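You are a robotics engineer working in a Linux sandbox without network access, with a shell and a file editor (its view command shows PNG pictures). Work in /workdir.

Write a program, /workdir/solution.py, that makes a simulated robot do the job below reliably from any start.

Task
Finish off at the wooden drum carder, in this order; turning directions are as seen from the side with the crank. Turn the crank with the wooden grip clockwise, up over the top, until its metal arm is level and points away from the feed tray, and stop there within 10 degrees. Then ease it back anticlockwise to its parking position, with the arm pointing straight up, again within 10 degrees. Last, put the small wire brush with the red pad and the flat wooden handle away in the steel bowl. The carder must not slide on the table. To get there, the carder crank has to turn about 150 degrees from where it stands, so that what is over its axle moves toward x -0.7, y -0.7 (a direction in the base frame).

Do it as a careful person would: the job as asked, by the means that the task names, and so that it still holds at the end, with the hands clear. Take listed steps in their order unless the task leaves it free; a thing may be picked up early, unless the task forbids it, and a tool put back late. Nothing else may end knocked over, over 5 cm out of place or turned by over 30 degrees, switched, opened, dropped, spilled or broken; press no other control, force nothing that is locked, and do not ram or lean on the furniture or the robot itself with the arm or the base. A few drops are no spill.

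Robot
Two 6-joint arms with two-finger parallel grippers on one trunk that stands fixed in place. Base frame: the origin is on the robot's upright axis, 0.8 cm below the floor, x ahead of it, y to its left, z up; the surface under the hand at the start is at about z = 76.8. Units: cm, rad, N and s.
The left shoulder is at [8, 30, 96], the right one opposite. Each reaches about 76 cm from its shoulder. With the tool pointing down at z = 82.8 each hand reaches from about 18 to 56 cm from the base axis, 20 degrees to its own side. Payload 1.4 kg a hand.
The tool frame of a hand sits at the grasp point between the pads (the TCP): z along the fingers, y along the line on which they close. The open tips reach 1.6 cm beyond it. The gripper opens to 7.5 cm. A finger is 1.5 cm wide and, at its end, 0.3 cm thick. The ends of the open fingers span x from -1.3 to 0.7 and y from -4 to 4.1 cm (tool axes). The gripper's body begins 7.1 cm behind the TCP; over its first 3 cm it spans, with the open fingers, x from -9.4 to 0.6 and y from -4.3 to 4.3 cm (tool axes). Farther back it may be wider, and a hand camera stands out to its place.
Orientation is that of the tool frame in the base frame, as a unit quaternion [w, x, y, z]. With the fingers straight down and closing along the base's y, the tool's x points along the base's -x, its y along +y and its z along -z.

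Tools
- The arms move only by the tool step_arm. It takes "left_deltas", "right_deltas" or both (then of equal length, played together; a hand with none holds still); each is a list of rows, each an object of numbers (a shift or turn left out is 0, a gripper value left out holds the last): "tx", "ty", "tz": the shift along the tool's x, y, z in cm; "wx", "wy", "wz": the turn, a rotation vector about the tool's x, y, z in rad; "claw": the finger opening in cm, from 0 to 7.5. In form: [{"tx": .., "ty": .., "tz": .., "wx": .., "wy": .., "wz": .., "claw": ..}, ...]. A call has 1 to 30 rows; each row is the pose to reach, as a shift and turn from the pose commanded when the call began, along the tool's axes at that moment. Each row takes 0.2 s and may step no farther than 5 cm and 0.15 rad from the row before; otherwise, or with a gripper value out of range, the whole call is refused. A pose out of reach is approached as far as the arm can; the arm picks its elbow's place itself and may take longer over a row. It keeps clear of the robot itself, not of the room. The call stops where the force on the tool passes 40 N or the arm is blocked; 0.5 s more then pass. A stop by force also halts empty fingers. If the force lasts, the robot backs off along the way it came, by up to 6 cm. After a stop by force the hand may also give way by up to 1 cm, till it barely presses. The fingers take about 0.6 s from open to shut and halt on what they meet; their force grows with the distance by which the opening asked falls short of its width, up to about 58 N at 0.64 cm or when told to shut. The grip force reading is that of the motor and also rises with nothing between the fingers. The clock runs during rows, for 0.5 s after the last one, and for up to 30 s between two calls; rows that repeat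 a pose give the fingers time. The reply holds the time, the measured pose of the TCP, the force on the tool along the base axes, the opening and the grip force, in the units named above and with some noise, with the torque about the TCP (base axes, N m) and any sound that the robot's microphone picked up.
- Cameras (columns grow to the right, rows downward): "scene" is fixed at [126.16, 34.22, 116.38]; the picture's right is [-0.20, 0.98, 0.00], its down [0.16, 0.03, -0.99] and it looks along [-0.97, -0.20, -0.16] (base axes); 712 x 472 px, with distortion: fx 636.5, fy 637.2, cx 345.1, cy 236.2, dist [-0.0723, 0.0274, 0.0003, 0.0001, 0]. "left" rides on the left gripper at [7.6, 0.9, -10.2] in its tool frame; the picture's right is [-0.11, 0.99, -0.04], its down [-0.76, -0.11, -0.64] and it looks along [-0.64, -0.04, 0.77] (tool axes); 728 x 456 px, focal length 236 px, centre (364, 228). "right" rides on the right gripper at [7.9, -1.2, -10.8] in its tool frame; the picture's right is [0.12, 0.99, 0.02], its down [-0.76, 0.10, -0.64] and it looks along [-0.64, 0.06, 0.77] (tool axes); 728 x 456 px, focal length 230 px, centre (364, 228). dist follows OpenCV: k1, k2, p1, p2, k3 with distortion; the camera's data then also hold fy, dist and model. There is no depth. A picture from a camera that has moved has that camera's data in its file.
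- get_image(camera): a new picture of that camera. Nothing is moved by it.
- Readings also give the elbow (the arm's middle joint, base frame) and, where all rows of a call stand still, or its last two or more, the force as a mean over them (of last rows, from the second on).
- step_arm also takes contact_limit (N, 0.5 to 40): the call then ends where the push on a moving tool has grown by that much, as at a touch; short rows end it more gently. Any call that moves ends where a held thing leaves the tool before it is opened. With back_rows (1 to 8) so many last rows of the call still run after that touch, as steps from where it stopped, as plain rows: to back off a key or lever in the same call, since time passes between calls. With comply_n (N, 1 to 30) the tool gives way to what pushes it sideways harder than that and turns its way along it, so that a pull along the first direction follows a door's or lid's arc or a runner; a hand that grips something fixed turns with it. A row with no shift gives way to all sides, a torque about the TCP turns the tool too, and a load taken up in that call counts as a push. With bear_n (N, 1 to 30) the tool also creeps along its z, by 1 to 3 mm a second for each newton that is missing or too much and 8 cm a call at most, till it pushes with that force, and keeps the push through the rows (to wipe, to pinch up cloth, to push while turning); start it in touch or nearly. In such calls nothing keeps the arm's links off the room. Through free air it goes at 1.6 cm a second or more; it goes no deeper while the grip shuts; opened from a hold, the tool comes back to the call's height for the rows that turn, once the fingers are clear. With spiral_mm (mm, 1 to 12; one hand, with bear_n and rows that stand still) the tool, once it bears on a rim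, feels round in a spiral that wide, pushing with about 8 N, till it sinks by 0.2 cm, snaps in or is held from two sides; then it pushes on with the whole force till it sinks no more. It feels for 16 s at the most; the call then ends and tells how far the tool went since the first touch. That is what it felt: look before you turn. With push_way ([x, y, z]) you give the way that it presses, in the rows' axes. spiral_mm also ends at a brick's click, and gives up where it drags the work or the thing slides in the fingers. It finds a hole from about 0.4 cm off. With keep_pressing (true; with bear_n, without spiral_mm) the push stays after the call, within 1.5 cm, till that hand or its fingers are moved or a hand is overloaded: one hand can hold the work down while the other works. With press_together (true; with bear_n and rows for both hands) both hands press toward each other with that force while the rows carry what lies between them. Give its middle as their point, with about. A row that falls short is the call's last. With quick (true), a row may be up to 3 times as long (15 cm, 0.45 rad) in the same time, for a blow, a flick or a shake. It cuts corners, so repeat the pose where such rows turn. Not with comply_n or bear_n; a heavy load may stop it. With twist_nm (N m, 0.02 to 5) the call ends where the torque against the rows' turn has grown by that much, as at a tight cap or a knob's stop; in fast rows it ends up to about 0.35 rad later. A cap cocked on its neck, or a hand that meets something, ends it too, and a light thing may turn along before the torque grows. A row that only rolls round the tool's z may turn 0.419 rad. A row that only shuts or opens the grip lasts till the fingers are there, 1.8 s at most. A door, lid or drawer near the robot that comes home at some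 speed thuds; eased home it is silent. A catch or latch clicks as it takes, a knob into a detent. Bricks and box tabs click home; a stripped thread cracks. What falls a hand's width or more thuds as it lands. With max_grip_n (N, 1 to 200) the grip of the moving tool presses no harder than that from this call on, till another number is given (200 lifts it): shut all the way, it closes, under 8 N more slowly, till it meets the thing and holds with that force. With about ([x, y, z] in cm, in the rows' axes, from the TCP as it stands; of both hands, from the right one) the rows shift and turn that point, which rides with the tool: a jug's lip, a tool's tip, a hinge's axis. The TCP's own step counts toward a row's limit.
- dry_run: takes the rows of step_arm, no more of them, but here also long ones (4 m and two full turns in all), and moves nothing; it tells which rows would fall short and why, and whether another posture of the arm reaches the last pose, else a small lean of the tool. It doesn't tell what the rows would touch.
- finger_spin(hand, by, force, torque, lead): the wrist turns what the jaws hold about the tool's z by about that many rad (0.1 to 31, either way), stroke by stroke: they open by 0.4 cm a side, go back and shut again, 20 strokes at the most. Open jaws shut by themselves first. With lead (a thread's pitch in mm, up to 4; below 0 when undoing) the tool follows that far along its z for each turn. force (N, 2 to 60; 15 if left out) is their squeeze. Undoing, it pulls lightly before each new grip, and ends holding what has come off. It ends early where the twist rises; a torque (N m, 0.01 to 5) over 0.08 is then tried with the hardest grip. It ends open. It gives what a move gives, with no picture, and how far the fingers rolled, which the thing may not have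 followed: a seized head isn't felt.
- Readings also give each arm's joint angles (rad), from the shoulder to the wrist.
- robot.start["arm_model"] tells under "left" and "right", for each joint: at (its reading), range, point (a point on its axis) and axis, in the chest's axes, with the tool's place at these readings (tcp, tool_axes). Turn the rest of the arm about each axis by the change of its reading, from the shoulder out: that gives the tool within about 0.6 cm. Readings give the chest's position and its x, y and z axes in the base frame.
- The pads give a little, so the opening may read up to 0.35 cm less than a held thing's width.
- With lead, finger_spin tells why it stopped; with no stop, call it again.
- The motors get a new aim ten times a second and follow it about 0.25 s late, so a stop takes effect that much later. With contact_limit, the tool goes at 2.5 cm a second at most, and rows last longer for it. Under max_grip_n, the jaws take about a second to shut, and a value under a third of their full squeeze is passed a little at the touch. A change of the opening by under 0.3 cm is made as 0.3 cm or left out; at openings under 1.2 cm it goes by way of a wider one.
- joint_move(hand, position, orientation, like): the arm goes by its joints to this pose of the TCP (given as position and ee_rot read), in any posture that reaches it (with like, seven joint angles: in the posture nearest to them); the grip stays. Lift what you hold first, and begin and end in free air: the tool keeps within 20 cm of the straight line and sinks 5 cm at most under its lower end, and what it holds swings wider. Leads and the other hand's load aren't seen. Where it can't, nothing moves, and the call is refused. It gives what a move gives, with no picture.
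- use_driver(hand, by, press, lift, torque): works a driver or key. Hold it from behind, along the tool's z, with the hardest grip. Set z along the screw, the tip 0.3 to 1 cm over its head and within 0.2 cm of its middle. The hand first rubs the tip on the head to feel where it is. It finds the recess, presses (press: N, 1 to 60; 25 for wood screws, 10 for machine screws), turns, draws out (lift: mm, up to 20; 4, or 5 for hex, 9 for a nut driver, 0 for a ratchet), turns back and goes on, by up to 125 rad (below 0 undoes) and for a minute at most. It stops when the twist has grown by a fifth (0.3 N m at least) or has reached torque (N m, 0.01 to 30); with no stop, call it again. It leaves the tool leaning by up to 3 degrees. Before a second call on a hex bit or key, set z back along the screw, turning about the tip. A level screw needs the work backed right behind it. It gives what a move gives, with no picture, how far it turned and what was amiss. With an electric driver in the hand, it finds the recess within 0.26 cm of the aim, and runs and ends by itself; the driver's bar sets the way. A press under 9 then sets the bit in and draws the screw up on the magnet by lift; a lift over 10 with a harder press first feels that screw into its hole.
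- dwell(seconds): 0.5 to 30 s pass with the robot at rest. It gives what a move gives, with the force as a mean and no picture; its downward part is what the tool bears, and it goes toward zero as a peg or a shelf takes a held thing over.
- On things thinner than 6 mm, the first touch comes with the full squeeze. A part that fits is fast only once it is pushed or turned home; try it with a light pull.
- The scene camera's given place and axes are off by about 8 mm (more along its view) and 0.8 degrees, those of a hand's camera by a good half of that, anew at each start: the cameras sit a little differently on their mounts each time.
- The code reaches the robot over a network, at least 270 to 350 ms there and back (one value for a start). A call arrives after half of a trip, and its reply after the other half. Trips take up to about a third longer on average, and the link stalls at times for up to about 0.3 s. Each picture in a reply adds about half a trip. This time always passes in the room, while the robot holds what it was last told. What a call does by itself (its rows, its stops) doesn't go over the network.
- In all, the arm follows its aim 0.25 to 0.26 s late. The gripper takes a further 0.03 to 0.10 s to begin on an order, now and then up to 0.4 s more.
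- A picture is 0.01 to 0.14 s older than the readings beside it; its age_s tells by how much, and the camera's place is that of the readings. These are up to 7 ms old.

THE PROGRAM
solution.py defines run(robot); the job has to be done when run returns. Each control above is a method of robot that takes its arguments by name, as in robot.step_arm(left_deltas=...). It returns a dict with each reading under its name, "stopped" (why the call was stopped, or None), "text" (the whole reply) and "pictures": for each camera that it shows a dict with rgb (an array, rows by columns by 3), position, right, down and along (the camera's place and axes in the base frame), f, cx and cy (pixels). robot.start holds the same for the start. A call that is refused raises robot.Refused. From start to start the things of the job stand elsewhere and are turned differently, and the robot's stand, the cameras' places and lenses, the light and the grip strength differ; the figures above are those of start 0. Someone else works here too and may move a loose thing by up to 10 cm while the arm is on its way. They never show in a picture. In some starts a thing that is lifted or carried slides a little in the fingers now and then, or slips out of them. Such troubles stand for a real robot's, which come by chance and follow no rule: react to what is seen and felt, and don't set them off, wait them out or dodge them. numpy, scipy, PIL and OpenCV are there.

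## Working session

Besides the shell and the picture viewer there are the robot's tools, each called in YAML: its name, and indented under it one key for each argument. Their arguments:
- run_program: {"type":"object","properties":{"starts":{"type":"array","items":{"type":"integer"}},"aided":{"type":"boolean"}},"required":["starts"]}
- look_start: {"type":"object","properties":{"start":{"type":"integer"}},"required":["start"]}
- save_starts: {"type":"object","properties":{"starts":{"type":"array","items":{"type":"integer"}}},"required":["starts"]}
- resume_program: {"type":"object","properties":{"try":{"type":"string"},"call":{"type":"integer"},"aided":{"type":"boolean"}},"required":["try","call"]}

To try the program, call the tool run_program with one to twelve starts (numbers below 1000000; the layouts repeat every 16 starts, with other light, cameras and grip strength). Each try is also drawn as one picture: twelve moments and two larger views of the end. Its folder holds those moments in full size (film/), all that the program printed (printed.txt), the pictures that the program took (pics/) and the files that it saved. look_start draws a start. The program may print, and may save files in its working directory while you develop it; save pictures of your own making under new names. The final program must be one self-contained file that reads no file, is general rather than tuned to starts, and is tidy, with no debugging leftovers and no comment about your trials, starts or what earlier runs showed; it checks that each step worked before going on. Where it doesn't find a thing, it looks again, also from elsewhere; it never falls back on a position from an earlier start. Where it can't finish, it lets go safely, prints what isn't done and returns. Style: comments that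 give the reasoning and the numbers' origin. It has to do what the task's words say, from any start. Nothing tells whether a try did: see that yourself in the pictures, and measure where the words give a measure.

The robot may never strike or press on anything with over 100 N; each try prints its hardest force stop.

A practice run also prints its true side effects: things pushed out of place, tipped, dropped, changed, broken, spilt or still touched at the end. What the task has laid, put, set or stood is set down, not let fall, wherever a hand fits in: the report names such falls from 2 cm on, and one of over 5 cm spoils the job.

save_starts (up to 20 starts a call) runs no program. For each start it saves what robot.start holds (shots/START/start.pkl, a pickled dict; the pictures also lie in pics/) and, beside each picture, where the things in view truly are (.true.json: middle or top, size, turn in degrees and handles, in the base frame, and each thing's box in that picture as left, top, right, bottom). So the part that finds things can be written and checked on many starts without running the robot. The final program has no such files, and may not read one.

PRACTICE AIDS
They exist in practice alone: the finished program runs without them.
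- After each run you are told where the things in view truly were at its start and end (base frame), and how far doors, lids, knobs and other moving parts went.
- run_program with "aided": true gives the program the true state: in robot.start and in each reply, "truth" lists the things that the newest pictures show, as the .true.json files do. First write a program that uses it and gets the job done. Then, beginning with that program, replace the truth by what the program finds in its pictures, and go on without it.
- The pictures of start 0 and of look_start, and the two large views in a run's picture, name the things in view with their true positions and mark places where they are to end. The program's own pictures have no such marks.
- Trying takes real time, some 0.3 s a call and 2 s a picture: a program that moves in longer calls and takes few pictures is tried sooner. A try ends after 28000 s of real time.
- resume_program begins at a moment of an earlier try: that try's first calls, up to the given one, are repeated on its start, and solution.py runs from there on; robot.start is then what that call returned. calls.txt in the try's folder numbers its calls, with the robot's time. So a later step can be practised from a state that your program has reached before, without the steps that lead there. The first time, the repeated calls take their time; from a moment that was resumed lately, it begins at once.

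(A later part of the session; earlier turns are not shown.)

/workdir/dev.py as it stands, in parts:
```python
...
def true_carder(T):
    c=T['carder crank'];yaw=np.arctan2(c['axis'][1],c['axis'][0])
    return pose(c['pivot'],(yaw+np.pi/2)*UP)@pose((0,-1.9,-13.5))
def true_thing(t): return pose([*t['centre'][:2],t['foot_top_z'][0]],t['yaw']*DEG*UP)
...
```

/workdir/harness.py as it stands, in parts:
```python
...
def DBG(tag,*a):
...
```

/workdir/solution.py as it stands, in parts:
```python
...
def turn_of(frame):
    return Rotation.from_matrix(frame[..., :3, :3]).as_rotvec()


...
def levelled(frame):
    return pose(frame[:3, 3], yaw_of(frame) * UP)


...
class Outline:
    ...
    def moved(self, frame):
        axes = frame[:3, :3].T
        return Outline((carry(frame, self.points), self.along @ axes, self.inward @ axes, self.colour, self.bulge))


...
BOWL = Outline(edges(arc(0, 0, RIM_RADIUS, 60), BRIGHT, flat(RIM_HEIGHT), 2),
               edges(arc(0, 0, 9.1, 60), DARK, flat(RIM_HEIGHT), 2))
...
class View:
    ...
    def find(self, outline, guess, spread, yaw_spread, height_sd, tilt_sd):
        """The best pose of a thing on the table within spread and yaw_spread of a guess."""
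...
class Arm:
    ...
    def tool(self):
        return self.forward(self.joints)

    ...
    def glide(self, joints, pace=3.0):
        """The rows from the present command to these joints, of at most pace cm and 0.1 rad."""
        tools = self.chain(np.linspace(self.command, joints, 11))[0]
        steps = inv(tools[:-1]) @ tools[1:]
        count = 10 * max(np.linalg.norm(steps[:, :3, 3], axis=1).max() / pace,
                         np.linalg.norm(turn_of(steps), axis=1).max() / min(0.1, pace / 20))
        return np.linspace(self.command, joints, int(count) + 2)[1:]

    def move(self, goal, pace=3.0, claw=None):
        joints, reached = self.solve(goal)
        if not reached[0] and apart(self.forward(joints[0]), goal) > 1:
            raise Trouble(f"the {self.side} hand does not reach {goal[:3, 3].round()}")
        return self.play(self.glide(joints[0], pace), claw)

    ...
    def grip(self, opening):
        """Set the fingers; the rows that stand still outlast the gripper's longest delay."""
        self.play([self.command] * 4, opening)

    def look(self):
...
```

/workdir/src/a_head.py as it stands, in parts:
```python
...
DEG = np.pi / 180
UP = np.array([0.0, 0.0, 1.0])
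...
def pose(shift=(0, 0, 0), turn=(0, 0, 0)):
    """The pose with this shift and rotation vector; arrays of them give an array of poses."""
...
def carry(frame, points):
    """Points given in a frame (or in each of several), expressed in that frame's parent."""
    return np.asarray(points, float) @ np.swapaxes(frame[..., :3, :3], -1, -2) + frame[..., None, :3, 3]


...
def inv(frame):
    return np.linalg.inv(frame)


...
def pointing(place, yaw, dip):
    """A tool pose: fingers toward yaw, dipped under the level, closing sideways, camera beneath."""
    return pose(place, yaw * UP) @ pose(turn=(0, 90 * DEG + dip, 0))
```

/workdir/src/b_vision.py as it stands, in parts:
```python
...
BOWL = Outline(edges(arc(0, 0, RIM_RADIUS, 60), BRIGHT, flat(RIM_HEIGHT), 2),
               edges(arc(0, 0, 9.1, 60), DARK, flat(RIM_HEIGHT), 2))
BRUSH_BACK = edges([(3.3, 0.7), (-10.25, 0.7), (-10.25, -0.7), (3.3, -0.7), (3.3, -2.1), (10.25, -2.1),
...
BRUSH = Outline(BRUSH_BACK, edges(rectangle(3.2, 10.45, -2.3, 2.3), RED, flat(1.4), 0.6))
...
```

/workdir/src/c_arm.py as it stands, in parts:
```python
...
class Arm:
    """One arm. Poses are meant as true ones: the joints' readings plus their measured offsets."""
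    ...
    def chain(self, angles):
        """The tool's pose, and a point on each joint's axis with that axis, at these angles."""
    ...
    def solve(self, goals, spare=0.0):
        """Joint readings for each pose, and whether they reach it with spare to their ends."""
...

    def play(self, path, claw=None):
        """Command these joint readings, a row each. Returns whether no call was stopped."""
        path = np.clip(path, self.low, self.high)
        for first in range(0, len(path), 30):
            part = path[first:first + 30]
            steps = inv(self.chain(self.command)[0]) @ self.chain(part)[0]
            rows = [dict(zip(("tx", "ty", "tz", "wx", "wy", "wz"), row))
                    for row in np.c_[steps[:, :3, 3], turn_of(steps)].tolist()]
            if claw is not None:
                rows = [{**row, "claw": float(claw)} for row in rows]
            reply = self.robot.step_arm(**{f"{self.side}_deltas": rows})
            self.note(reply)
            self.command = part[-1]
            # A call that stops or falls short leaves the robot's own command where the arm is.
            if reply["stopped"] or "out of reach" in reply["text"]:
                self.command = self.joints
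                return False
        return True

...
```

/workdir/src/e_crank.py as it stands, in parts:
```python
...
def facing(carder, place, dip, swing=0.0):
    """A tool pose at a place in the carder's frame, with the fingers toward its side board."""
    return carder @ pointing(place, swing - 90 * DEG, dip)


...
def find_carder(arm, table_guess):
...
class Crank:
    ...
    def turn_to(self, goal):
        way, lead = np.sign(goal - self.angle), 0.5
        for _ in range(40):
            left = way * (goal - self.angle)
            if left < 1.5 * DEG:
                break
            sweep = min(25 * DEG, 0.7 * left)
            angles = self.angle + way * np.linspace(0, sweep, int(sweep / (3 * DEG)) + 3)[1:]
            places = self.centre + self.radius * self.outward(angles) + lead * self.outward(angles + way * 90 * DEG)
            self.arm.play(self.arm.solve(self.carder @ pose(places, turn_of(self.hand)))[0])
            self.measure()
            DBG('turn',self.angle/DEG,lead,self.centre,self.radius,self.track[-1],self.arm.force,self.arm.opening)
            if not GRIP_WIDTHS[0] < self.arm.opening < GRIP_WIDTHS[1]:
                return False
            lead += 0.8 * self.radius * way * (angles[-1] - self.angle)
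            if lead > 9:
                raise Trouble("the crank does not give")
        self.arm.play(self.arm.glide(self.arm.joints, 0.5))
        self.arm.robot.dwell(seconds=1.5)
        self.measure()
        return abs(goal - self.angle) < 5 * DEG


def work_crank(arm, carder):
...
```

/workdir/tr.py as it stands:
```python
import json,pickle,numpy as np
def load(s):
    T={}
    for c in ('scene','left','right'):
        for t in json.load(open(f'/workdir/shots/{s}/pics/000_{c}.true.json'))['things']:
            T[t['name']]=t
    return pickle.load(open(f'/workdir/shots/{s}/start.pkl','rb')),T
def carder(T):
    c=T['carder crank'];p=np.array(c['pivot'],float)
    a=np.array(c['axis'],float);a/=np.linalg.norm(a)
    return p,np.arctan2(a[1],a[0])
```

run_program:
  starts: [0,8,7]
  aided: true

```text
start 0: the program ran to its end; ended at 77 s after 41 calls; force stops 0; side effects: none; picture: runs/004_start0/film.png
truly, at the start (base frame, cm): carder crank middle [66.7, -0.7, 91.6], turned to -100.0 degrees (shut 0.0, open 360.0); wire flick brush middle [42.2, 8.6, 78.1], turned -148.0 degrees; steel mixing bowl middle [58.2, 26.3, 81.5], turned -148.0 degrees; doffer pin middle [33.0, -39.5, 77.7], turned 10.0 degrees; white packing brush middle [55.0, -29.8, 79.6], turned -60.0 degrees; flat screwdriver middle [26.7, -55.5, 78.4], turned 4.0 degrees; wooden crank grip middle [66.0, 6.9, 94.5], turned to -0.0 degrees (shut 0.0, open 360.0); carding drum middle [75.6, -11.8, 90.3], turned to -100.0 degrees (shut 0.0, open 360.0)
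truly, at the end (base frame, cm): carder crank middle [65.2, -2.3, 92.9], turned to -39.2 degrees (shut 0.0, open 360.0); wire flick brush middle [42.2, 8.6, 78.1], turned -148.0 degrees; steel mixing bowl middle [58.2, 26.3, 81.5], turned -148.0 degrees; doffer pin middle [33.0, -39.5, 77.7], turned 10.0 degrees; flat screwdriver middle [26.7, -55.5, 78.4], turned 4.0 degrees; wooden crank grip middle [61.0, 1.5, 98.8], turned to -63.3 degrees (shut 0.0, open 360.0); sponge middle [5.0, -76.0, 92.2]; white packing brush middle [55.0, -29.8, 79.6], turned -60.0 degrees
truly, parts that move: carder crank turns from 0 (shut) to 360 (open) degrees: -100 at the start, -100 to 49.2 on the way, -39.2 at the end; wooden crank grip turns from 0 (shut) to 360 (open) degrees: -0 at the start, -150 to -0 on the way, -63.3 at the end; carding drum turns from 0 (shut) to 360 (open) degrees: -100 at the start, -100 to 49.2 on the way, -39.2 at the end; kitchen scale tare button slides from 0 (shut) to 2 (open) mm: -0 at the start, -0 to -0 on the way, -0 at the end; small carding roller turns from 0 (shut) to 360 (open) degrees: 26.8 at the start, -13.2 to 26.8 on the way, 10.5 at the end

start 8: the program ran to its end; ended at 84 s after 43 calls; force stops 0; side effects: none; picture: runs/004_start8/film.png
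truly, at the start (base frame, cm): carder crank middle [58.2, -26.5, 90.5], turned to -100.0 degrees (shut 0.0, open 360.0); wire flick brush middle [34.4, -14.0, 77.1], turned -136.0 degrees; steel mixing bowl middle [51.6, 1.0, 80.4], turned -149.0 degrees; wooden crank grip middle [58.6, -18.8, 93.5], turned to -0.0 degrees (shut 0.0, open 360.0); carding drum middle [65.5, -38.7, 89.2], turned to -100.0 degrees (shut 0.0, open 360.0); white packing brush middle [42.8, -52.4, 78.5], turned -42.0 degrees; doffer pin middle [20.7, -57.2, 76.7], turned -55.0 degrees; drum carder middle [76.8, -30.6, 87.5], turned -141.0 degrees; idler pulley middle [66.9, -55.5, 89.2], turned to 95.9 degrees (shut 0.0, open 360.0); small carding roller middle [80.0, -32.1, 90.3], turned to 26.8 degrees (shut 0.0, open 360.0)
truly, at the end (base frame, cm): carder crank middle [56.5, -27.9, 91.8], turned to -39.9 degrees (shut 0.0, open 360.0); wire flick brush middle [34.4, -14.0, 77.1], turned -136.0 degrees; steel mixing bowl middle [51.6, 1.0, 80.4], turned -149.0 degrees; doffer pin middle [20.7, -57.2, 76.7], turned -55.0 degrees; wooden crank grip middle [52.9, -23.5, 97.7], turned to -62.9 degrees (shut 0.0, open 360.0); white packing brush middle [42.8, -52.4, 78.5], turned -42.0 degrees; flat screwdriver middle [4.9, -72.4, 77.3], turned -87.0 degrees; carding drum middle [65.4, -38.7, 89.3], turned to -39.9 degrees (shut 0.0, open 360.0)
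truly, parts that move: carder crank turns from 0 (shut) to 360 (open) degrees: -100 at the start, -100.6 to 50.6 on the way, -39.9 at the end; wooden crank grip turns from 0 (shut) to 360 (open) degrees: -0 at the start, -151.4 to -0 on the way, -62.9 at the end; carding drum turns from 0 (shut) to 360 (open) degrees: -100 at the start, -100.6 to 50.6 on the way, -39.9 at the end; idler pulley turns from 0 (shut) to 360 (open) degrees: 95.9 at the start, -48.5 to 96.5 on the way, 38.3 at the end; small carding roller turns from 0 (shut) to 360 (open) degrees: 26.8 at the start, -13.6 to 27 on the way, 10.7 at the end

start 7: the program ran to its end; ended at 81 s after 41 calls; force stops 0; side effects: none; picture: runs/004_start7/film.png
truly, at the start (base frame, cm): carder crank middle [65.7, -13.6, 90.5], turned to -100.0 degrees (shut 0.0, open 360.0); wire flick brush middle [41.3, 0.5, 77.0], turned -131.0 degrees; steel mixing bowl middle [60.5, 13.7, 80.4], turned -130.0 degrees; doffer pin middle [28.4, -49.1, 76.6], turned -111.0 degrees; white packing brush middle [50.8, -39.0, 78.4], turned -39.0 degrees; carding drum middle [73.0, -25.8, 89.2], turned to -100.0 degrees (shut 0.0, open 360.0); wooden crank grip middle [66.1, -6.0, 93.4], turned to -0.0 degrees (shut 0.0, open 360.0)
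truly, at the end (base frame, cm): carder crank middle [63.9, -15.1, 91.8], turned to -36.4 degrees (shut 0.0, open 360.0); wire flick brush middle [41.3, 0.5, 77.0], turned -131.0 degrees; steel mixing bowl middle [60.5, 13.7, 80.4], turned -130.0 degrees; doffer pin middle [28.4, -49.1, 76.6], turned -111.0 degrees; wooden crank grip middle [60.0, -10.9, 97.7], turned to -66.1 degrees (shut 0.0, open 360.0); flat screwdriver middle [12.8, -56.1, 77.1], turned -119.0 degrees; white packing brush middle [50.8, -39.0, 78.4], turned -39.0 degrees
truly, parts that move: carder crank turns from 0 (shut) to 360 (open) degrees: -100 at the start, -100.3 to 50.2 on the way, -36.4 at the end; carding drum turns from 0 (shut) to 360 (open) degrees: -100 at the start, -100.3 to 50.2 on the way, -36.4 at the end; wooden crank grip turns from 0 (shut) to 360 (open) degrees: -0 at the start, -150.7 to 0.2 on the way, -66.1 at the end; small carding roller turns from 0 (shut) to 360 (open) degrees: 26.8 at the start, -13.5 to 26.9 on the way, 9.8 at the end
```

```bash
cd /workdir; grep . runs/004_start0/printed.txt; for s in 8 7; do echo; grep . runs/004_start$s/printed.txt | grep -v ^turn; done
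```

```text
carder [-2.1  0.3  0.3] [-0.9  0.   0. ] [-0.    0.17  0.08  5.53 -0.68 -1.62]
crank #0 [-2.   0.4  0.3] [-0.6 -0.2 -0.6] 0.6 60.0 0.58 TRUE 60.0
crank #1 [-2.   0.3  0.5] [-0.9  0.2 -0.9] 0.67 60.0 0.61 TRUE 60.0
crank #2 [-1.6  0.2  0.5] [-0.7  0.3 -1. ] 0.59 59.5 0.56 TRUE 60.0
crank #3 [-1.6  0.2  0.6] [-0.8  0.3 -1.1] 0.61 60.0 0.41 TRUE 59.7
turn 42.34 0.5 [-0.24  8.7  12.97] 8.49 [ 5.42  8.7  19.18] [15.4 -3.3  0. ] 2.6 TRUE 45.2
turn 18.65 1.37 [-0.25  8.7  12.98] 8.49 [ 2.46  8.73 21.03] [7.3 0.4 1.2] 2.6 TRUE 22.0
turn -7.41 1.52 [-0.33  8.7  13.04] 8.5 [-1.43  8.72 21.54] [ 8.3 -0.6  3.7] 2.6 TRUE -4.7
turn -34.84 1.4 [-0.4   8.7  13.06] 8.53 [-5.31  8.72 20.12] [2.8 0.  2.9] 2.6 TRUE -32.7
turn -57.95 1.11 [-0.46  8.7  13.03] 8.58 [-7.83  8.73 17.64] [-1.2  1.4  2.6] 2.6 TRUE -56.5
turn -81.19 1.34 [-0.49  8.7  13.  ] 8.62 [-9.08  8.77 14.33] [-0.1  0.4  3.5] 2.6 TRUE -80.5
turn -89.41 1.24 [-0.5   8.7  12.99] 8.63 [-9.15  8.77 13.07] [-1.7  0.8  2.5] 2.6 TRUE -89.1
crank #4 [-2.   0.5  0.6] [-0.7  0.9 -0.6] 0.54 -90.5 0.42 TRUE -89.2
turn -76.27 0.5 [-0.47  8.7  13.  ] 8.61 [-8.66  8.82 15.  ] [ 0.6 -2.4 -5.1] 2.6 TRUE -78.4
turn -54.82 2.01 [-0.44  8.7  12.96] 8.61 [-7.32  8.86 17.81] [-6.1 -0.1 -4.4] 2.6 TRUE -57.5
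turn -22.92 2.44 [-0.43  8.7  12.92] 8.62 [-3.75  8.91 20.77] [-7.5  2.6 -3.1] 2.6 TRUE -24.4
turn -3.29 1.61 [-0.43  8.7  12.9 ] 8.63 [-0.92  8.95 21.43] [-3.9 -0.8 -2.5] 2.6 TRUE -5.0
turn 1.1 1.18 [-0.43  8.7  12.89] 8.63 [-0.27  8.96 21.46] [-9.   1.9 -4.3] 2.6 TRUE -0.9
crank #5 [-1.7  0.4  0.5] [-0.7  0.3 -0.7] 0.3 -1.5 0.53 TRUE -0.8
crank #6 [-1.9  0.4  0.5] [-0.9  0.4 -0.5] 0.39 -1.5 0.62 TRUE -0.8
bowl #7 [56.5 25.7 76.5] [-125.6   -0.2   -0.2] 0.51 TRUE [58.2, 26.3, 81.5] -148.0 0
brush #8 [40.4  8.  76.9] [-148.2    0.2    0.5] 0.94 TRUE [42.2, 8.6, 78.1] -148.0 0

carder [-0.1 -0.5  0.4] [0.4 0.  0. ] [-0.    0.44  0.3   0.8  -0.24  1.07]
crank #0 [ 0.2 -0.6  0.2] [ 0.3 -0.1 -1.2] 0.99 60.0 0.55 TRUE 60.0
crank #1 [-0.3 -0.3  0.2] [ 0.3  0.5 -1.1] 0.67 60.0 0.67 TRUE 60.0
crank #2 [-0.3 -0.3  0.3] [ 0.3  0.5 -1.2] 0.56 60.0 0.63 TRUE 60.0
crank #3 [-0.1 -0.3  0.2] [ 0.6  0.4 -1.1] 0.57 60.5 0.5 TRUE 60.6
crank #4 [-0.4  0.1  0.6] [ 0.4  1.6 -0.6] 0.53 -92.5 0.53 TRUE -90.6
crank #5 [-0.3 -0.1  0.5] [ 0.2  1.  -0.4] 0.29 -1.0 0.52 TRUE -0.1
crank #6 [-0.1 -0.2  0.5] [ 0.2  0.8 -0.9] 0.52 -1.0 0.7 TRUE -0.1
bowl #7 [51.5  1.2 75.8] [157.1  -0.    1.1] 0.49 TRUE [51.6, 1.0, 80.4] -149.0 0
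brush #8 [ 34.7 -14.   75.8] [-135.5   -0.2    0.4] 0.95 TRUE [34.4, -14.0, 77.1] -136.0 0

carder [ 1.  -0.7 -0.1] [0.6 0.  0. ] [-0.    0.04 -0.16 -2.7  -0.27  0.04]
crank #0 [ 1.2 -0.7 -0.3] [ 0.5 -0.  -0.3] 0.8 60.5 0.58 TRUE 60.0
crank #1 [ 0.7 -0.8 -0.2] [ 0.5  0.1 -0.2] 0.55 59.5 0.71 TRUE 60.0
crank #2 [ 0.6 -0.7 -0.2] [ 0.4 -0.1 -0.1] 0.49 60.0 0.61 TRUE 60.0
crank #3 [ 0.6 -0.7 -0.1] [ 0.5  0.1 -0.2] 0.51 59.5 0.48 TRUE 60.3
crank #4 [ 0.7 -0.5  0.2] [ 0.8  0.9 -0. ] 0.51 -92.5 0.48 TRUE -90.2
crank #5 [ 0.8 -0.4 -0.1] [0.8 0.5 0.1] 0.28 -5.0 0.58 TRUE -3.6
crank #6 [ 1.1 -0.4 -0.1] [0.6 0.4 0.2] 0.39 -4.0 0.73 TRUE -3.6
bowl #7 [61.5 14.6 75.6] [17.6 -0.6  0.6] 0.6 TRUE [60.5, 13.7, 80.4] -130.0 0
brush #8 [42.5  1.  75.5] [-130.6   -0.     0.2] 0.94 TRUE [41.3, 0.5, 77.0] -131.0 0
```

```bash
cd /workdir; sed -i 's/edges(arc(0, 0, 9.1, 60), DARK, flat(RIM_HEIGHT), 2)/edges(arc(0, 0, 9.35, 60), DARK, flat(9.15), 2)/' src/b_vision.py; grep -n "9.35" src/b_vision.py
cat > src/d_room.py <<'E'
# ---------------------------------------------------------------- keeping clear

BOWL_WALL = np.array([(0, 0.2), (4.4, 0.2), (6.2, 1.1), (7.7, 2.8), (8.7, 5.3), (9.3, 9.1), (9.8, 9.4)])


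def box_distance(points, low, high):
    beyond = np.maximum(np.subtract(low, points), points - high)
    return np.linalg.norm(np.maximum(beyond, 0), axis=-1) + np.minimum(beyond.max(-1), 0)


def bowl_distance(points, bowl):
    local = points - bowl[:3, 3]
    section = np.stack([np.linalg.norm(local[..., :2], axis=-1), local[..., 2]], -1)[..., None, :] - BOWL_WALL[:-1]
    sides = np.diff(BOWL_WALL, axis=0)
    share = np.clip(np.sum(section * sides, -1) / np.sum(sides ** 2, -1), 0, 1)
    return np.linalg.norm(section - share[..., None] * sides, axis=-1).min(-1)


def clearance(arm, joints, opening, carder, bowl):
    """For each set of joint readings, the least gap between the arm and what stands about."""
    half = opening / 2
    camera = arm.mount[:3, 3]
    finger = [(-0.3, half + 0.2, 0.8, 0.8), (-3.5, half + 0.6, -2.4, 1.2), (-0.5, half + 0.6, -2.4, 1.2),
              (-8, half + 1, -6.8, 1.6), (-0.8, half + 1, -6.8, 1.6)]
    balls = np.array(finger + [(x, -y, z, r) for x, y, z, r in finger]
                     + [(-4.4, 0, -10, 4.3), (-4.4, 0, -15, 4), (-9.5, 0, -16.6, 4.5), (*camera, 2.5)])
    tools, points, _ = arm.chain(joints + arm.offsets)
    forearm = np.linspace(points[:, 3], points[:, 2], 5, axis=1)
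    centres = np.concatenate([carry(tools, balls[:, :3]), forearm], 1)
    radii = np.r_[balls[:, 3], [4.5] * 5]
    local = carry(inv(carder), centres)
    over_table = np.where(radii < 1, np.inf, local[..., 2])
    gaps = [over_table, box_distance(local, (-15, -27, 0), (43, 0.5, 17)),
            box_distance(local, (-11, -25, 0), (11, -2, 25)),
            box_distance(local, (-1.5, 0, 20.5), (1.5, 12, 23.5)),
            box_distance(centres, (-10, -44, 78), (19, 44, 86))]
    if bowl is not None:
        gaps.append(bowl_distance(centres, bowl))
    return (np.min(gaps, 0) - radii).min(-1)


E
cat > src/f_brush.py <<'E'
# ---------------------------------------------------------------- the brush and the bowl

HALF_OPEN = 5.5
HANDLE_WIDTH = 2.5
RESTING = pose((4.5, 0, 1.0), (0, 32 * DEG, 0)) @ pose((-10.75, 0, 0))


def grasps():
    """Ways to hold the handle by its edges, as tool poses in the brush's frame, each with a cost."""
    for (yaw, along), lean, cant in itertools.product(((0, -2.5), (0, -4), (np.pi, -0.5), (np.pi, -2.5)),
                                                      (-15, 0, 15, 30), (0, -8, 8, -16, 16, -24, 24)):
        tips = pose((along, 0, 0.1), (cant * DEG, 0, 0)) @ pointing((0, 0, 0), yaw, (90 - lean) * DEG)
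        yield tips @ pose((0.3, 0, -1.6)), (cant / 12) ** 2 + (lean / 30) ** 2


def resting_places(bowl):
    for yaw, cant in itertools.product(range(0, 360, 15), (0, -10, 10, -20, 20, -30, 30)):
        yield pose(bowl[:3, 3], yaw * DEG * UP) @ RESTING @ pose((0, 0, 2 * abs(np.sin(cant * DEG))), (cant * DEG, 0, 0)), (cant / 15) ** 2


def strain(arm, tools, rise, opening, carder, bowl):
    """A cost for working at each tool pose and rise cm above it; infinite where that is unsafe."""
    cost = np.zeros(len(tools))
    for height in (0, rise):
        fit = np.isfinite(cost)
        if fit.any():
            joints, reached = arm.solve(pose(height * UP) @ tools[fit], 0.04)
            gap = clearance(arm, joints, opening, carder, bowl)
            spare = np.minimum(joints - arm.low, arm.high - joints).min(1)
            cost[fit] += np.where(reached & (gap > 0.8), np.maximum(3 - gap, 0) ** 2 + (np.maximum(0.25 - spare, 0) / 0.12) ** 2, np.inf)
    return cost


def plan_placing(arm, grasp, carder, bowl):
    places, costs = map(np.array, zip(*resting_places(bowl)))
    costs = costs + strain(arm, places @ grasp, 11, HANDLE_WIDTH + 1, carder, bowl)
    return costs.min(), places[costs.argmin()]


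def plan_picking(arm, brush, carder, bowl):
    holds, costs = map(np.array, zip(*grasps()))
    costs = costs + strain(arm, brush @ holds, 8, HALF_OPEN, carder, bowl)
    best = (np.inf, None, None)
    for k in np.argsort(costs):
        if costs[k] >= best[0]:
            break
        cost, place = plan_placing(arm, holds[k], carder, bowl)
        if costs[k] + cost < best[0]:
            best = (costs[k] + cost, holds[k], place)
    return best


E
cat > t7.py <<'E'
from dev import *
class Rb: pass
def desc(g):
    z=g[:3,2];return f"x{g[0,3]:.1f} side{'H' if g[0,0]>0 else 'E'} lean{np.degrees(np.arcsin(z[0])):.0f} cant{np.degrees(np.arcsin(g[2,1])):.0f}"
if __name__=='__main__':
  for s in range(16):
    d,T=load(s);r=Rb();r.start=d;c=true_carder(T);b=true_thing(T['wire flick brush']);w=true_thing(T['steel mixing bowl'])
    for side in('left','right'):
        a=Arm(r,side);t=time.time();cost,g,p=plan_picking(a,b,c,w)
        if g is None: print(s,side,'-',round(time.time()-t,1));continue
        q=a.solve([b@g,p@g])[0]
        print(s,side,round(cost,2),desc(g),'place',Rotation.from_matrix(p[:3,:3]).as_euler('ZYX',degrees=True).round(),q[0],q[1],clearance(a,q,4,c,w),round(time.time()-t,1))
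E
python3 t7.py
```

```text
75:               edges(arc(0, 0, 9.35, 60), DARK, flat(9.15), 2))
0 left 2.88 x-0.2 sideH lean-0 cant0 place [165.  32. -10.] [0.44 0.84 1.42 0.88 1.57 1.  ] [ 0.13  0.86  1.17  0.54  1.67 -0.11] [2.9  1.44] 0.6
0 right - 0.5
1 left 4.21 x-0.2 sideH lean-0 cant0 place [165.  32. -10.] [0.79 0.87 1.4  0.87 1.57 1.52] [0.49 0.86 1.18 0.59 1.86 0.2 ] [2.9  1.06] 0.9
1 right 8.55 x-2.2 sideH lean-0 cant-8 place [-60.  32.  20.] [0.79 0.87 1.41 0.87 1.71 0.06] [ 0.75  0.93  1.09  0.48  1.22 -1.08] [1.01 1.45] 1.2
2 left 4.96 x-2.8 sideE lean0 cant8 place [-105.   32.   10.] [ 0.7   0.83  1.49  0.68  1.6  -1.38] [ 0.4   1.04  0.98  0.83  2.14 -1.61] [2.07 1.32] 0.8
2 right - 0.6
3 left 5.23 x-0.6 sideH lean15 cant-8 place [135.  32. -10.] [0.65 0.66 1.87 0.45 1.32 1.66] [ 0.4   0.81  1.19  0.86  1.49 -0.36] [1.09 2.36] 0.7
3 right 6.88 x-0.2 sideH lean-0 cant-8 place [-60.  32.  20.] [ 0.87  0.81  1.51  0.81  1.71 -0.15] [ 0.85  0.96  1.06  0.45  1.27 -1.  ] [2.29 1.03] 0.7
4 left 2.17 x-2.2 sideH lean-0 cant0 place [-135.   32.   10.] [0.66 0.93 1.26 0.96 1.57 1.46] [0.29 0.83 1.16 0.7  1.96 0.94] [2.29 1.71] 0.4
4 right - 1.0
5 left 2.53 x-2.2 sideH lean-0 cant0 place [180.  32.  10.] [0.83 0.97 1.22 0.95 1.57 1.58] [0.44 0.88 1.14 0.55 1.63 0.37] [2.1  1.71] 0.4
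5 right 4.24 x-0.2 sideH lean-0 cant0 place [-75.  32.  20.] [ 0.66  0.67  1.78  0.69  1.57 -0.09] [ 0.68  0.92  1.12  0.53  1.25 -0.95] [2.9  1.43] 1.0
6 left 2.61 x-2.2 sideH lean-0 cant0 place [120.  32. -10.] [0.57 0.89 1.37 0.88 1.57 1.39] [ 0.3   0.84  1.2   0.56  1.34 -0.63] [1.99 1.71] 0.6
6 right - 0.8
7 left 5.3 x-2.4 sideE lean-15 cant0 place [-120.   32.   10.] [ 0.83  0.98  1.29  0.91  1.83 -1.45] [ 0.45  1.14  0.94  0.75  2.36 -1.8 ] [1.94 1.15] 1.1
7 right - 0.8
8 left 4.79 x-0.2 sideH lean-0 cant-8 place [ 90.  32. -20.] [0.92 1.02 1.15 0.84 1.59 1.68] [ 0.58  0.86  1.19  0.58  1.25 -0.84] [2.5  1.52] 0.5
8 right 4.33 x-2.2 sideH lean-0 cant8 place [150.  32. -10.] [ 0.49  0.72  1.71  0.75  1.44 -0.28] [0.53 0.86 1.19 0.52 1.86 0.88] [1.59 1.5 ] 0.9
9 left 3.24 x-0.2 sideH lean-0 cant0 place [120.  32.   0.] [0.63 0.84 1.42 0.87 1.57 1.66] [ 0.25  0.86  1.15  0.72  1.18 -0.71] [2.83 1.22] 0.6
9 right - 0.9
10 left 4.31 x-2.2 sideH lean-0 cant8 place [150.  32.  10.] [0.72 1.03 1.11 1.14 1.56 1.62] [ 0.37  0.8   1.27  0.53  1.46 -0.13] [1.5  1.94] 0.7
10 right 8.99 x-2.2 sideH lean-0 cant0 place [-60.  32.  30.] [ 0.73  0.9   1.35  0.89  1.57 -0.18] [ 0.81  0.96  1.06  0.43  1.27 -1.02] [1.16 1.59] 1.2
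11 left 2.61 x-2.2 sideH lean-0 cant0 place [165.  32.   0.] [0.39 0.75 1.67 0.72 1.57 1.35] [ 0.05  0.77  1.36  0.47  1.46 -0.18] [1.71 1.78] 0.7
11 right - 0.6
12 left 2.06 x-2.2 sideH lean-0 cant0 place [105.  32. -10.] [0.64 0.86 1.43 0.85 1.57 1.53] [ 0.35  0.84  1.19  0.63  1.24 -0.83] [2.57 1.71] 0.5
12 right - 1.0
13 left 4.18 x-2.8 sideE lean0 cant-8 place [-120.   32.   10.] [ 0.84  0.94  1.24  1.1   1.59 -1.71] [ 0.44  0.85  1.26  0.94  2.12 -1.69] [1.62 1.94] 0.8
13 right 12.74 x-2.2 sideH lean-0 cant-8 place [-45.  32.  30.] [0.79 1.05 1.02 1.09 1.71 0.2 ] [ 0.82  0.97  1.05  0.37  1.16 -1.18] [0.98 1.08] 0.9
14 left 3.87 x-2.8 sideE lean0 cant0 place [-120.   32.   10.] [ 0.87  0.97  1.19  0.99  1.57 -1.71] [ 0.49  0.92  1.14  0.85  2.11 -1.71] [1.57 1.71] 0.7
14 right 10.15 x-2.2 sideH lean-0 cant-16 place [-45.  32.  20.] [0.75 1.   1.15 1.05 1.85 0.2 ] [ 0.71  0.96  1.05  0.45  1.08 -1.28] [2.03 0.82] 1.0
15 left 3.64 x-0.2 sideH lean-0 cant0 place [135.  32. -10.] [0.53 0.87 1.4  0.87 1.57 1.54] [ 0.24  0.89  1.13  0.54  1.45 -0.46] [2.9  1.22] 0.8
15 right - 0.6
```

```bash
cd /workdir; python3 - <<'E'
s=open('src/c_arm.py').read()
s=s.replace('''    def play(self''','''    def raised(self, tools, height):
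        """Tool poses lifted and tipped as the shoulder alone would tip them: that costs no reach."""
        places = tools[..., :3, 3]
        out = (places - carry(self.chest, self.points[:1])[0]) * (1, 1, 0)
        tip = np.cross(out, UP) * height / np.maximum(np.sum(out ** 2, -1, keepdims=True), 45 ** 2)
        return pose(places + height * UP, tip) @ pose(-places) @ tools

    def play(self''')
open('src/c_arm.py','w').write(s)
s=open('src/f_brush.py').read()
s=s.replace("arm.solve(pose(height * UP) @ tools[fit], 0.04)","arm.solve(arm.raised(tools[fit], height), 0.04)")
s=s.replace("(cant / 12) ** 2 + (lean / 30) ** 2","(cant / 12) ** 2 + (lean / 30) ** 2 + 3 * bool(yaw)")
s=s.replace("(-15, 0, 15, 30)","(-16, -8, 0, 10, 20, 35)").replace("np.maximum(3 - gap, 0) ** 2","np.maximum(2.5 - gap, 0) ** 2")
open('src/f_brush.py','w').write(s)
E
sed -i "s/for side in('left','right')/for side in('left',)/" t7.py; python3 t7.py
cat > t8.py <<'E'
from t7 import *
rng=np.random.default_rng(1)
for what in('brush','bowl'):
  res=[]
  for s in list(range(16))*3:
    d,T=load(s);r=Rb();r.start=d;c=true_carder(T)
    while 1:
        b=true_thing(T['wire flick brush']);w=true_thing(T['steel mixing bowl']);a=rng.uniform(0,6.28);sh=pose(rng.uniform(5,10)*np.array([np.cos(a),np.sin(a),0]))
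        if what=='brush': b=sh@b@pose(turn=rng.uniform(-.4,.4)*UP)
        else: w=sh@w
        P=carry(b,BRUSH.points)
        if np.linalg.norm((P-w[:3,3])[:,:2],axis=1).min()>10: break
    cost=plan_picking(Arm(r,'left'),b,c,w)[0];res.append(cost)
    if cost>8: print(what,s,sh[:2,3],cost,plan_picking(Arm(r,'right'),b,c,w)[0])
  print(what,np.sort(res).round(1))
E
python3 t8.py
```

```text
0 left 3.08 x-0.4 sideH lean8 cant0 place [150.  32.   0.] [0.4  0.93 1.29 1.01 1.46 0.95] [ 0.08  1.1   0.66  0.99  1.4  -0.41] [2.42 2.63] 0.2
1 left 0.4 x-2.6 sideE lean-8 cant0 place [75. 32. -0.] [ 0.98  0.9   1.37  0.89  1.71 -1.43] [0.26 1.09 0.93 1.12 0.87 1.57] [2.42 1.86] 0.1
2 left 1.24 x-2.6 sideE lean-8 cant0 place [-120.   32.   10.] [ 0.74  1.01  1.18  0.99  1.71 -1.33] [ 0.41  1.09  0.95  0.79  2.23 -1.83] [2.42 1.55] 0.3
3 left 0.63 x-2.6 sideE lean-8 cant0 place [-105.   32.    0.] [ 0.95  0.86  1.44  0.9   1.7  -1.18] [ 0.53  0.99  1.12  1.26  2.24 -1.23] [2.01 1.86] 0.1
4 left 0.4 x-2.6 sideE lean-8 cant0 place [90. 32.  0.] [ 0.89  0.95  1.25  0.96  1.71 -1.45] [0.17 1.02 1.03 0.94 0.89 1.8 ] [2.42 1.86] 0.1
5 left 0.4 x-2.6 sideE lean-8 cant0 place [75. 32. -0.] [ 1.05  1.05  1.1   1.03  1.71 -1.34] [0.34 1.11 0.91 1.06 0.88 1.67] [2.42 1.86] 0.1
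6 left 0.4 x-2.6 sideE lean-8 cant0 place [-120.   32.    0.] [ 0.8   0.88  1.42  0.84  1.71 -1.52] [ 0.4   1.06  0.99  0.98  2.26 -1.73] [2.42 1.86] 0.1
7 left 1.16 x-2.6 sideE lean-8 cant0 place [-120.   32.   10.] [ 0.78  0.94  1.31  0.9   1.71 -1.5 ] [ 0.43  1.11  0.91  0.82  2.23 -1.81] [2.42 1.55] 0.3
8 left 1.45 x-2.6 sideE lean-8 cant8 place [-135.   32.    0.] [ 1.09  1.13  0.94  0.97  1.74 -1.29] [ 0.71  1.03  1.08  0.79  2.25 -1.76] [2.02 1.63] 0.1
9 left 0.4 x-2.6 sideE lean-8 cant0 place [90. 32.  0.] [ 0.82  0.93  1.29  0.96  1.7  -1.29] [0.11 1.   1.09 0.96 0.88 1.71] [2.42 1.86] 0.1
10 left 0.41 x-2.6 sideE lean-8 cant0 place [75. 32. -0.] [ 0.95  0.98  1.23  0.97  1.7  -1.28] [0.21 1.02 1.07 1.09 0.87 1.51] [2.34 1.86] 0.1
11 left 0.4 x-2.6 sideE lean-8 cant0 place [-90.  32.   0.] [ 0.66  0.74  1.73  0.68  1.71 -1.52] [ 0.22  1.11  0.94  1.28  2.25 -1.29] [2.42 1.86] 0.1
12 left 0.4 x-2.6 sideE lean-8 cant0 place [90. 32.  0.] [ 0.88  0.92  1.36  0.9   1.71 -1.37] [0.15 1.05 1.01 0.95 0.88 1.77] [2.42 1.86] 0.1
13 left 0.4 x-2.6 sideE lean-8 cant0 place [-120.   32.    0.] [ 0.89  0.8   1.53  0.8   1.71 -1.66] [ 0.47  0.92  1.22  0.96  2.27 -1.64] [2.42 1.86] 0.1
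14 left 0.69 x-2.6 sideE lean-8 cant0 place [-120.   32.    0.] [ 0.92  0.96  1.23  0.94  1.71 -1.66] [ 0.53  1.25  0.59  1.31  2.27 -1.57] [2.42 1.86] 0.2
15 left 0.4 x-2.6 sideE lean-8 cant0 place [-120.   32.    0.] [ 0.72  0.91  1.35  0.9   1.71 -1.41] [ 0.35  1.14  0.84  1.02  2.26 -1.8 ] [2.42 1.86] 0.1
brush [0.4 0.4 0.4 0.4 0.4 0.4 0.4 0.4 0.4 0.4 0.4 0.4 0.4 0.4 0.4 0.4 0.4 0.4 0.4 0.4 0.5 0.7 0.7 0.8 0.8 0.9 0.9 0.9 0.9 1.  1.1 1.1 1.1 1.1 1.2 1.2 1.2 1.3 1.4 1.4 1.5 1.9 2.2 2.5 3.  3.1 3.1 5.6]
bowl [0.4 0.4 0.4 0.4 0.4 0.4 0.4 0.4 0.4 0.4 0.4 0.4 0.4 0.4 0.4 0.4 0.4 0.4 0.4 0.5 0.5 0.6 0.6 0.7 0.8 0.9 0.9 0.9 0.9 0.9 1.  1.  1.1 1.2 1.4 1.5 1.5 1.7 1.9 2.  2.2 2.2 2.8 3.1 3.5 3.5 3.6 5.7]
```

```bash
cd /workdir; python3 - <<'E'
s=open('src/f_brush.py').read()
s=s.replace('''def plan_placing(arm, grasp, carder, bowl):
    places, costs = map(np.array, zip(*resting_places(bowl)))
''','''def plan_placing(arm, brush, grasp, carder, bowl):
    places, costs = map(np.array, zip(*resting_places(bowl)))
    costs = costs + 0.4 * np.abs(turn_of(places @ inv(brush))[:, 2])
''').replace("plan_placing(arm, holds[k]","plan_placing(arm, brush, holds[k]")
open('src/f_brush.py','w').write(s)
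s=open('src/e_crank.py').read()
s=s.replace("0.7 * left","0.5 * left")
open('src/e_crank.py','w').write(s)
E
cat > ex4.py <<'E'
def run(robot):
    arm, right = Arm(robot, "left"), Arm(robot, "right")
    right.move(pointing((30, -30, 97), 0, 90 * DEG))
    right.move(pointing((26, -46, 102), -40 * DEG, 80 * DEG))
    arm.move(pointing((36, 30, 98), 0, 90 * DEG))
    carder = find_carder(arm, 76.3)
    DBG('carder',carder,arm.offsets/DEG)
    work_crank(arm, carder)
    for k in range(3):
        arm.move(facing(carder,(2,34,30),66*DEG))
        v=arm.look()
        bowl,q=v.find(BOWL,carder@pose((12,22,0)),20,0,.6,1.5*DEG);DBG('bowl',v,bowl,q)
        brush,q=v.find(BRUSH,carder@pose((-6,22,0)),18,np.pi,.6,1.5*DEG);DBG('brush',v,brush,q);brush=levelled(brush)
        cost,grasp,place=plan_picking(arm,brush,carder,bowl);DBG('plan',cost,grasp,place)
        arm.move(arm.raised(brush@grasp,14))
        for h in (8,3):
            arm.move(arm.raised(brush@grasp,h),2,HALF_OPEN)
            v=arm.look();b,q=v.find(BRUSH,brush,4,.3,1,2*DEG);DBG('brush near',v,b,q)
            if q<.5: break
            brush=levelled(b)
        else: break
    goal=brush@grasp
    bias=arm.command-arm.joints
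    for h in np.arange(1.5,-2.1,-.5):
        arm.play(arm.glide(arm.solve(pose(h*UP)@goal)[0][0]+bias,.6));DBG('down',h,arm.tool[:3,3]-goal[:3,3],arm.force)
    arm.play(arm.glide(arm.joints+bias,.6))
    arm.grip(0);DBG('brush shut',arm.opening,arm.tool[:3,3]-goal[:3,3])
    grasp=inv(brush)@arm.tool
    t=arm.tool
    arm.move(arm.raised(t,6),1.5);arm.move(arm.raised(t,19),2)
    v=arm.look();b,q=v.find(BRUSH,arm.tool@inv(grasp),1.5,.05,.7,5*DEG);DBG('brush held',v,b,q,inv(arm.tool@inv(grasp))@b,arm.opening)
    arm.move(arm.raised(place@grasp,11),2)
    for h in (11,4):
        arm.move(arm.raised(place@grasp,h),1.5)
        v=arm.look();w,q=v.find(BOWL,bowl,12 if h>5 else 3,0,.6,2*DEG);DBG('bowl over',v,w,q)
        b,q=v.find(BRUSH,arm.tool@inv(grasp),1.5,.05,.7,5*DEG);DBG('brush held',v,b,q,inv(arm.tool@inv(grasp))@b,arm.opening)
        place=pose(w[:3,3]-bowl[:3,3])@place;bowl=w
    goal=place@grasp
    bias=arm.command-arm.joints
    for h in np.arange(2,-1.1,-.5):
        arm.play(arm.glide(arm.solve(pose(h*UP)@goal)[0][0]+bias,.6));DBG('brush bowl down',h,arm.tool[:3,3]-goal[:3,3],arm.force)
    arm.grip(4);DBG('brush bowl open')
    arm.move(arm.raised(goal,10),1.5);DBG('brush bowl up')
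    arm.move(facing(carder,(10,34,30),66*DEG),claw=7.5)
    v=arm.look()
    bowl,q=v.find(BOWL,bowl,5,0,.6,1.5*DEG);DBG('bowl end',v,bowl,q)
    b,q=v.find(BRUSH.moved(RESTING),bowl,3,np.pi,1,6*DEG);DBG('brush end',v,b@RESTING,q)
E
cat src/*.py ex4.py harness.py > solution.py; python3 -c "import solution"
```

```text
(no output)
```

run_program:
  starts: [1,2]
  aided: true

```text
start 1: the program ran to its end; ended at 119 s after 65 calls; force stops 0; side effects: flick brush is still touched; picture: runs/005_start1/film.png
truly, at the start (base frame, cm): carder crank middle [57.6, -17.3, 91.0], turned to -100.0 degrees (shut 0.0, open 360.0); wire flick brush middle [34.2, -4.7, 77.5], turned -138.0 degrees; steel mixing bowl middle [52.2, 9.0, 80.9], turned -143.0 degrees; white packing brush middle [43.2, -42.9, 79.0], turned -43.0 degrees; carding drum middle [65.3, -29.3, 89.7], turned to -100.0 degrees (shut 0.0, open 360.0); doffer pin middle [33.0, -53.3, 77.1], turned -21.0 degrees; wooden crank grip middle [57.7, -9.6, 93.9], turned to -0.0 degrees (shut 0.0, open 360.0); idler pulley middle [67.3, -46.0, 89.7], turned to 95.9 degrees (shut 0.0, open 360.0); drum carder middle [76.3, -20.8, 88.0], turned -139.0 degrees; small carding roller middle [79.6, -22.2, 90.7], turned to 26.8 degrees (shut 0.0, open 360.0)
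truly, at the end (base frame, cm): carder crank middle [55.9, -18.8, 92.3], turned to -38.1 degrees (shut 0.0, open 360.0); wire flick brush middle [55.8, 10.9, 95.5], turned -131.0 degrees; steel mixing bowl middle [52.2, 9.0, 80.9], turned -143.0 degrees; doffer pin middle [33.0, -53.3, 77.1], turned -21.0 degrees; wooden crank grip middle [52.0, -14.7, 98.2], turned to -62.4 degrees (shut 0.0, open 360.0); white packing brush middle [43.2, -42.9, 79.0], turned -43.0 degrees; flat screwdriver middle [6.1, -62.5, 77.6], turned -35.0 degrees; rust and gold wool fleece middle [86.3, -10.6, 86.4], its own corners [[89.8, 4.9, 86.4], [70.7, -12.1, 86.1], [83.0, -26.0, 86.3], [102.1, -9.1, 86.3]], 100% lying open; drum carder middle [76.3, -20.8, 88.0], turned -139.0 degrees; small carding roller middle [79.6, -22.2, 90.7], turned to 10.2 degrees (shut 0.0, open 360.0); carding drum middle [65.3, -29.3, 89.8], turned to -38.1 degrees (shut 0.0, open 360.0); idler pulley middle [67.3, -46.0, 89.7], turned to 36.5 degrees (shut 0.0, open 360.0)
truly, parts that move: carder crank turns from 0 (shut) to 360 (open) degrees: -100 at the start, -100 to 49 on the way, -38.1 at the end; carding drum turns from 0 (shut) to 360 (open) degrees: -100 at the start, -100 to 49 on the way, -38.1 at the end; wooden crank grip turns from 0 (shut) to 360 (open) degrees: -0 at the start, -148.9 to -0 on the way, -62.4 at the end; idler pulley turns from 0 (shut) to 360 (open) degrees: 95.9 at the start, -47 to 95.9 on the way, 36.5 at the end; small carding roller turns from 0 (shut) to 360 (open) degrees: 26.8 at the start, -13.1 to 26.8 on the way, 10.2 at the end

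start 2: the program ran to its end; ended at 131 s after 77 calls; force stops 0; side effects: none; picture: runs/005_start2/film.png
truly, at the start (base frame, cm): carder crank middle [67.7, -11.3, 90.7], turned to -100.0 degrees (shut 0.0, open 360.0); wire flick brush middle [43.0, 1.4, 77.3], turned -119.0 degrees; steel mixing bowl middle [60.6, 14.6, 80.6], turned -155.0 degrees; doffer pin middle [38.7, -45.4, 76.8], turned 0.0 degrees; white packing brush middle [54.3, -38.6, 78.7], turned -70.0 degrees; carding drum middle [75.5, -23.2, 89.4], turned to -100.0 degrees (shut 0.0, open 360.0); wooden crank grip middle [67.8, -3.6, 93.7], turned to -0.0 degrees (shut 0.0, open 360.0); flat screwdriver middle [15.2, -62.2, 77.6], turned -117.0 degrees
truly, at the end (base frame, cm): carder crank middle [66.0, -12.9, 92.0], turned to -37.1 degrees (shut 0.0, open 360.0); wire flick brush middle [61.6, 19.1, 83.7], turned -103.0 degrees; steel mixing bowl middle [60.5, 14.6, 80.6], turned -155.0 degrees; doffer pin middle [38.7, -45.4, 76.8], turned 0.0 degrees; wooden crank grip middle [62.0, -8.8, 97.9], turned to -65.0 degrees (shut 0.0, open 360.0); flat screwdriver middle [15.2, -62.2, 77.6], turned -117.0 degrees; white packing brush middle [54.3, -38.6, 78.7], turned -70.0 degrees; drum carder middle [86.5, -14.6, 87.7], turned -138.0 degrees; rust and gold wool fleece middle [96.4, -4.3, 86.2], its own corners [[99.7, 11.2, 86.1], [80.7, -6.0, 85.9], [93.2, -19.8, 86.0], [112.2, -2.6, 86.1]], 100% lying open; sponge middle [-0.8, -80.5, 91.4]
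truly, parts that move: carder crank turns from 0 (shut) to 360 (open) degrees: -100 at the start, -101.1 to 49.8 on the way, -37.1 at the end; carding drum turns from 0 (shut) to 360 (open) degrees: -100 at the start, -101.1 to 49.8 on the way, -37.1 at the end; wooden crank grip turns from 0 (shut) to 360 (open) degrees: -0 at the start, -150.2 to 1.2 on the way, -65 at the end; small carding roller turns from 0 (shut) to 360 (open) degrees: 26.8 at the start, -13.4 to 27.1 on the way, 10 at the end
```

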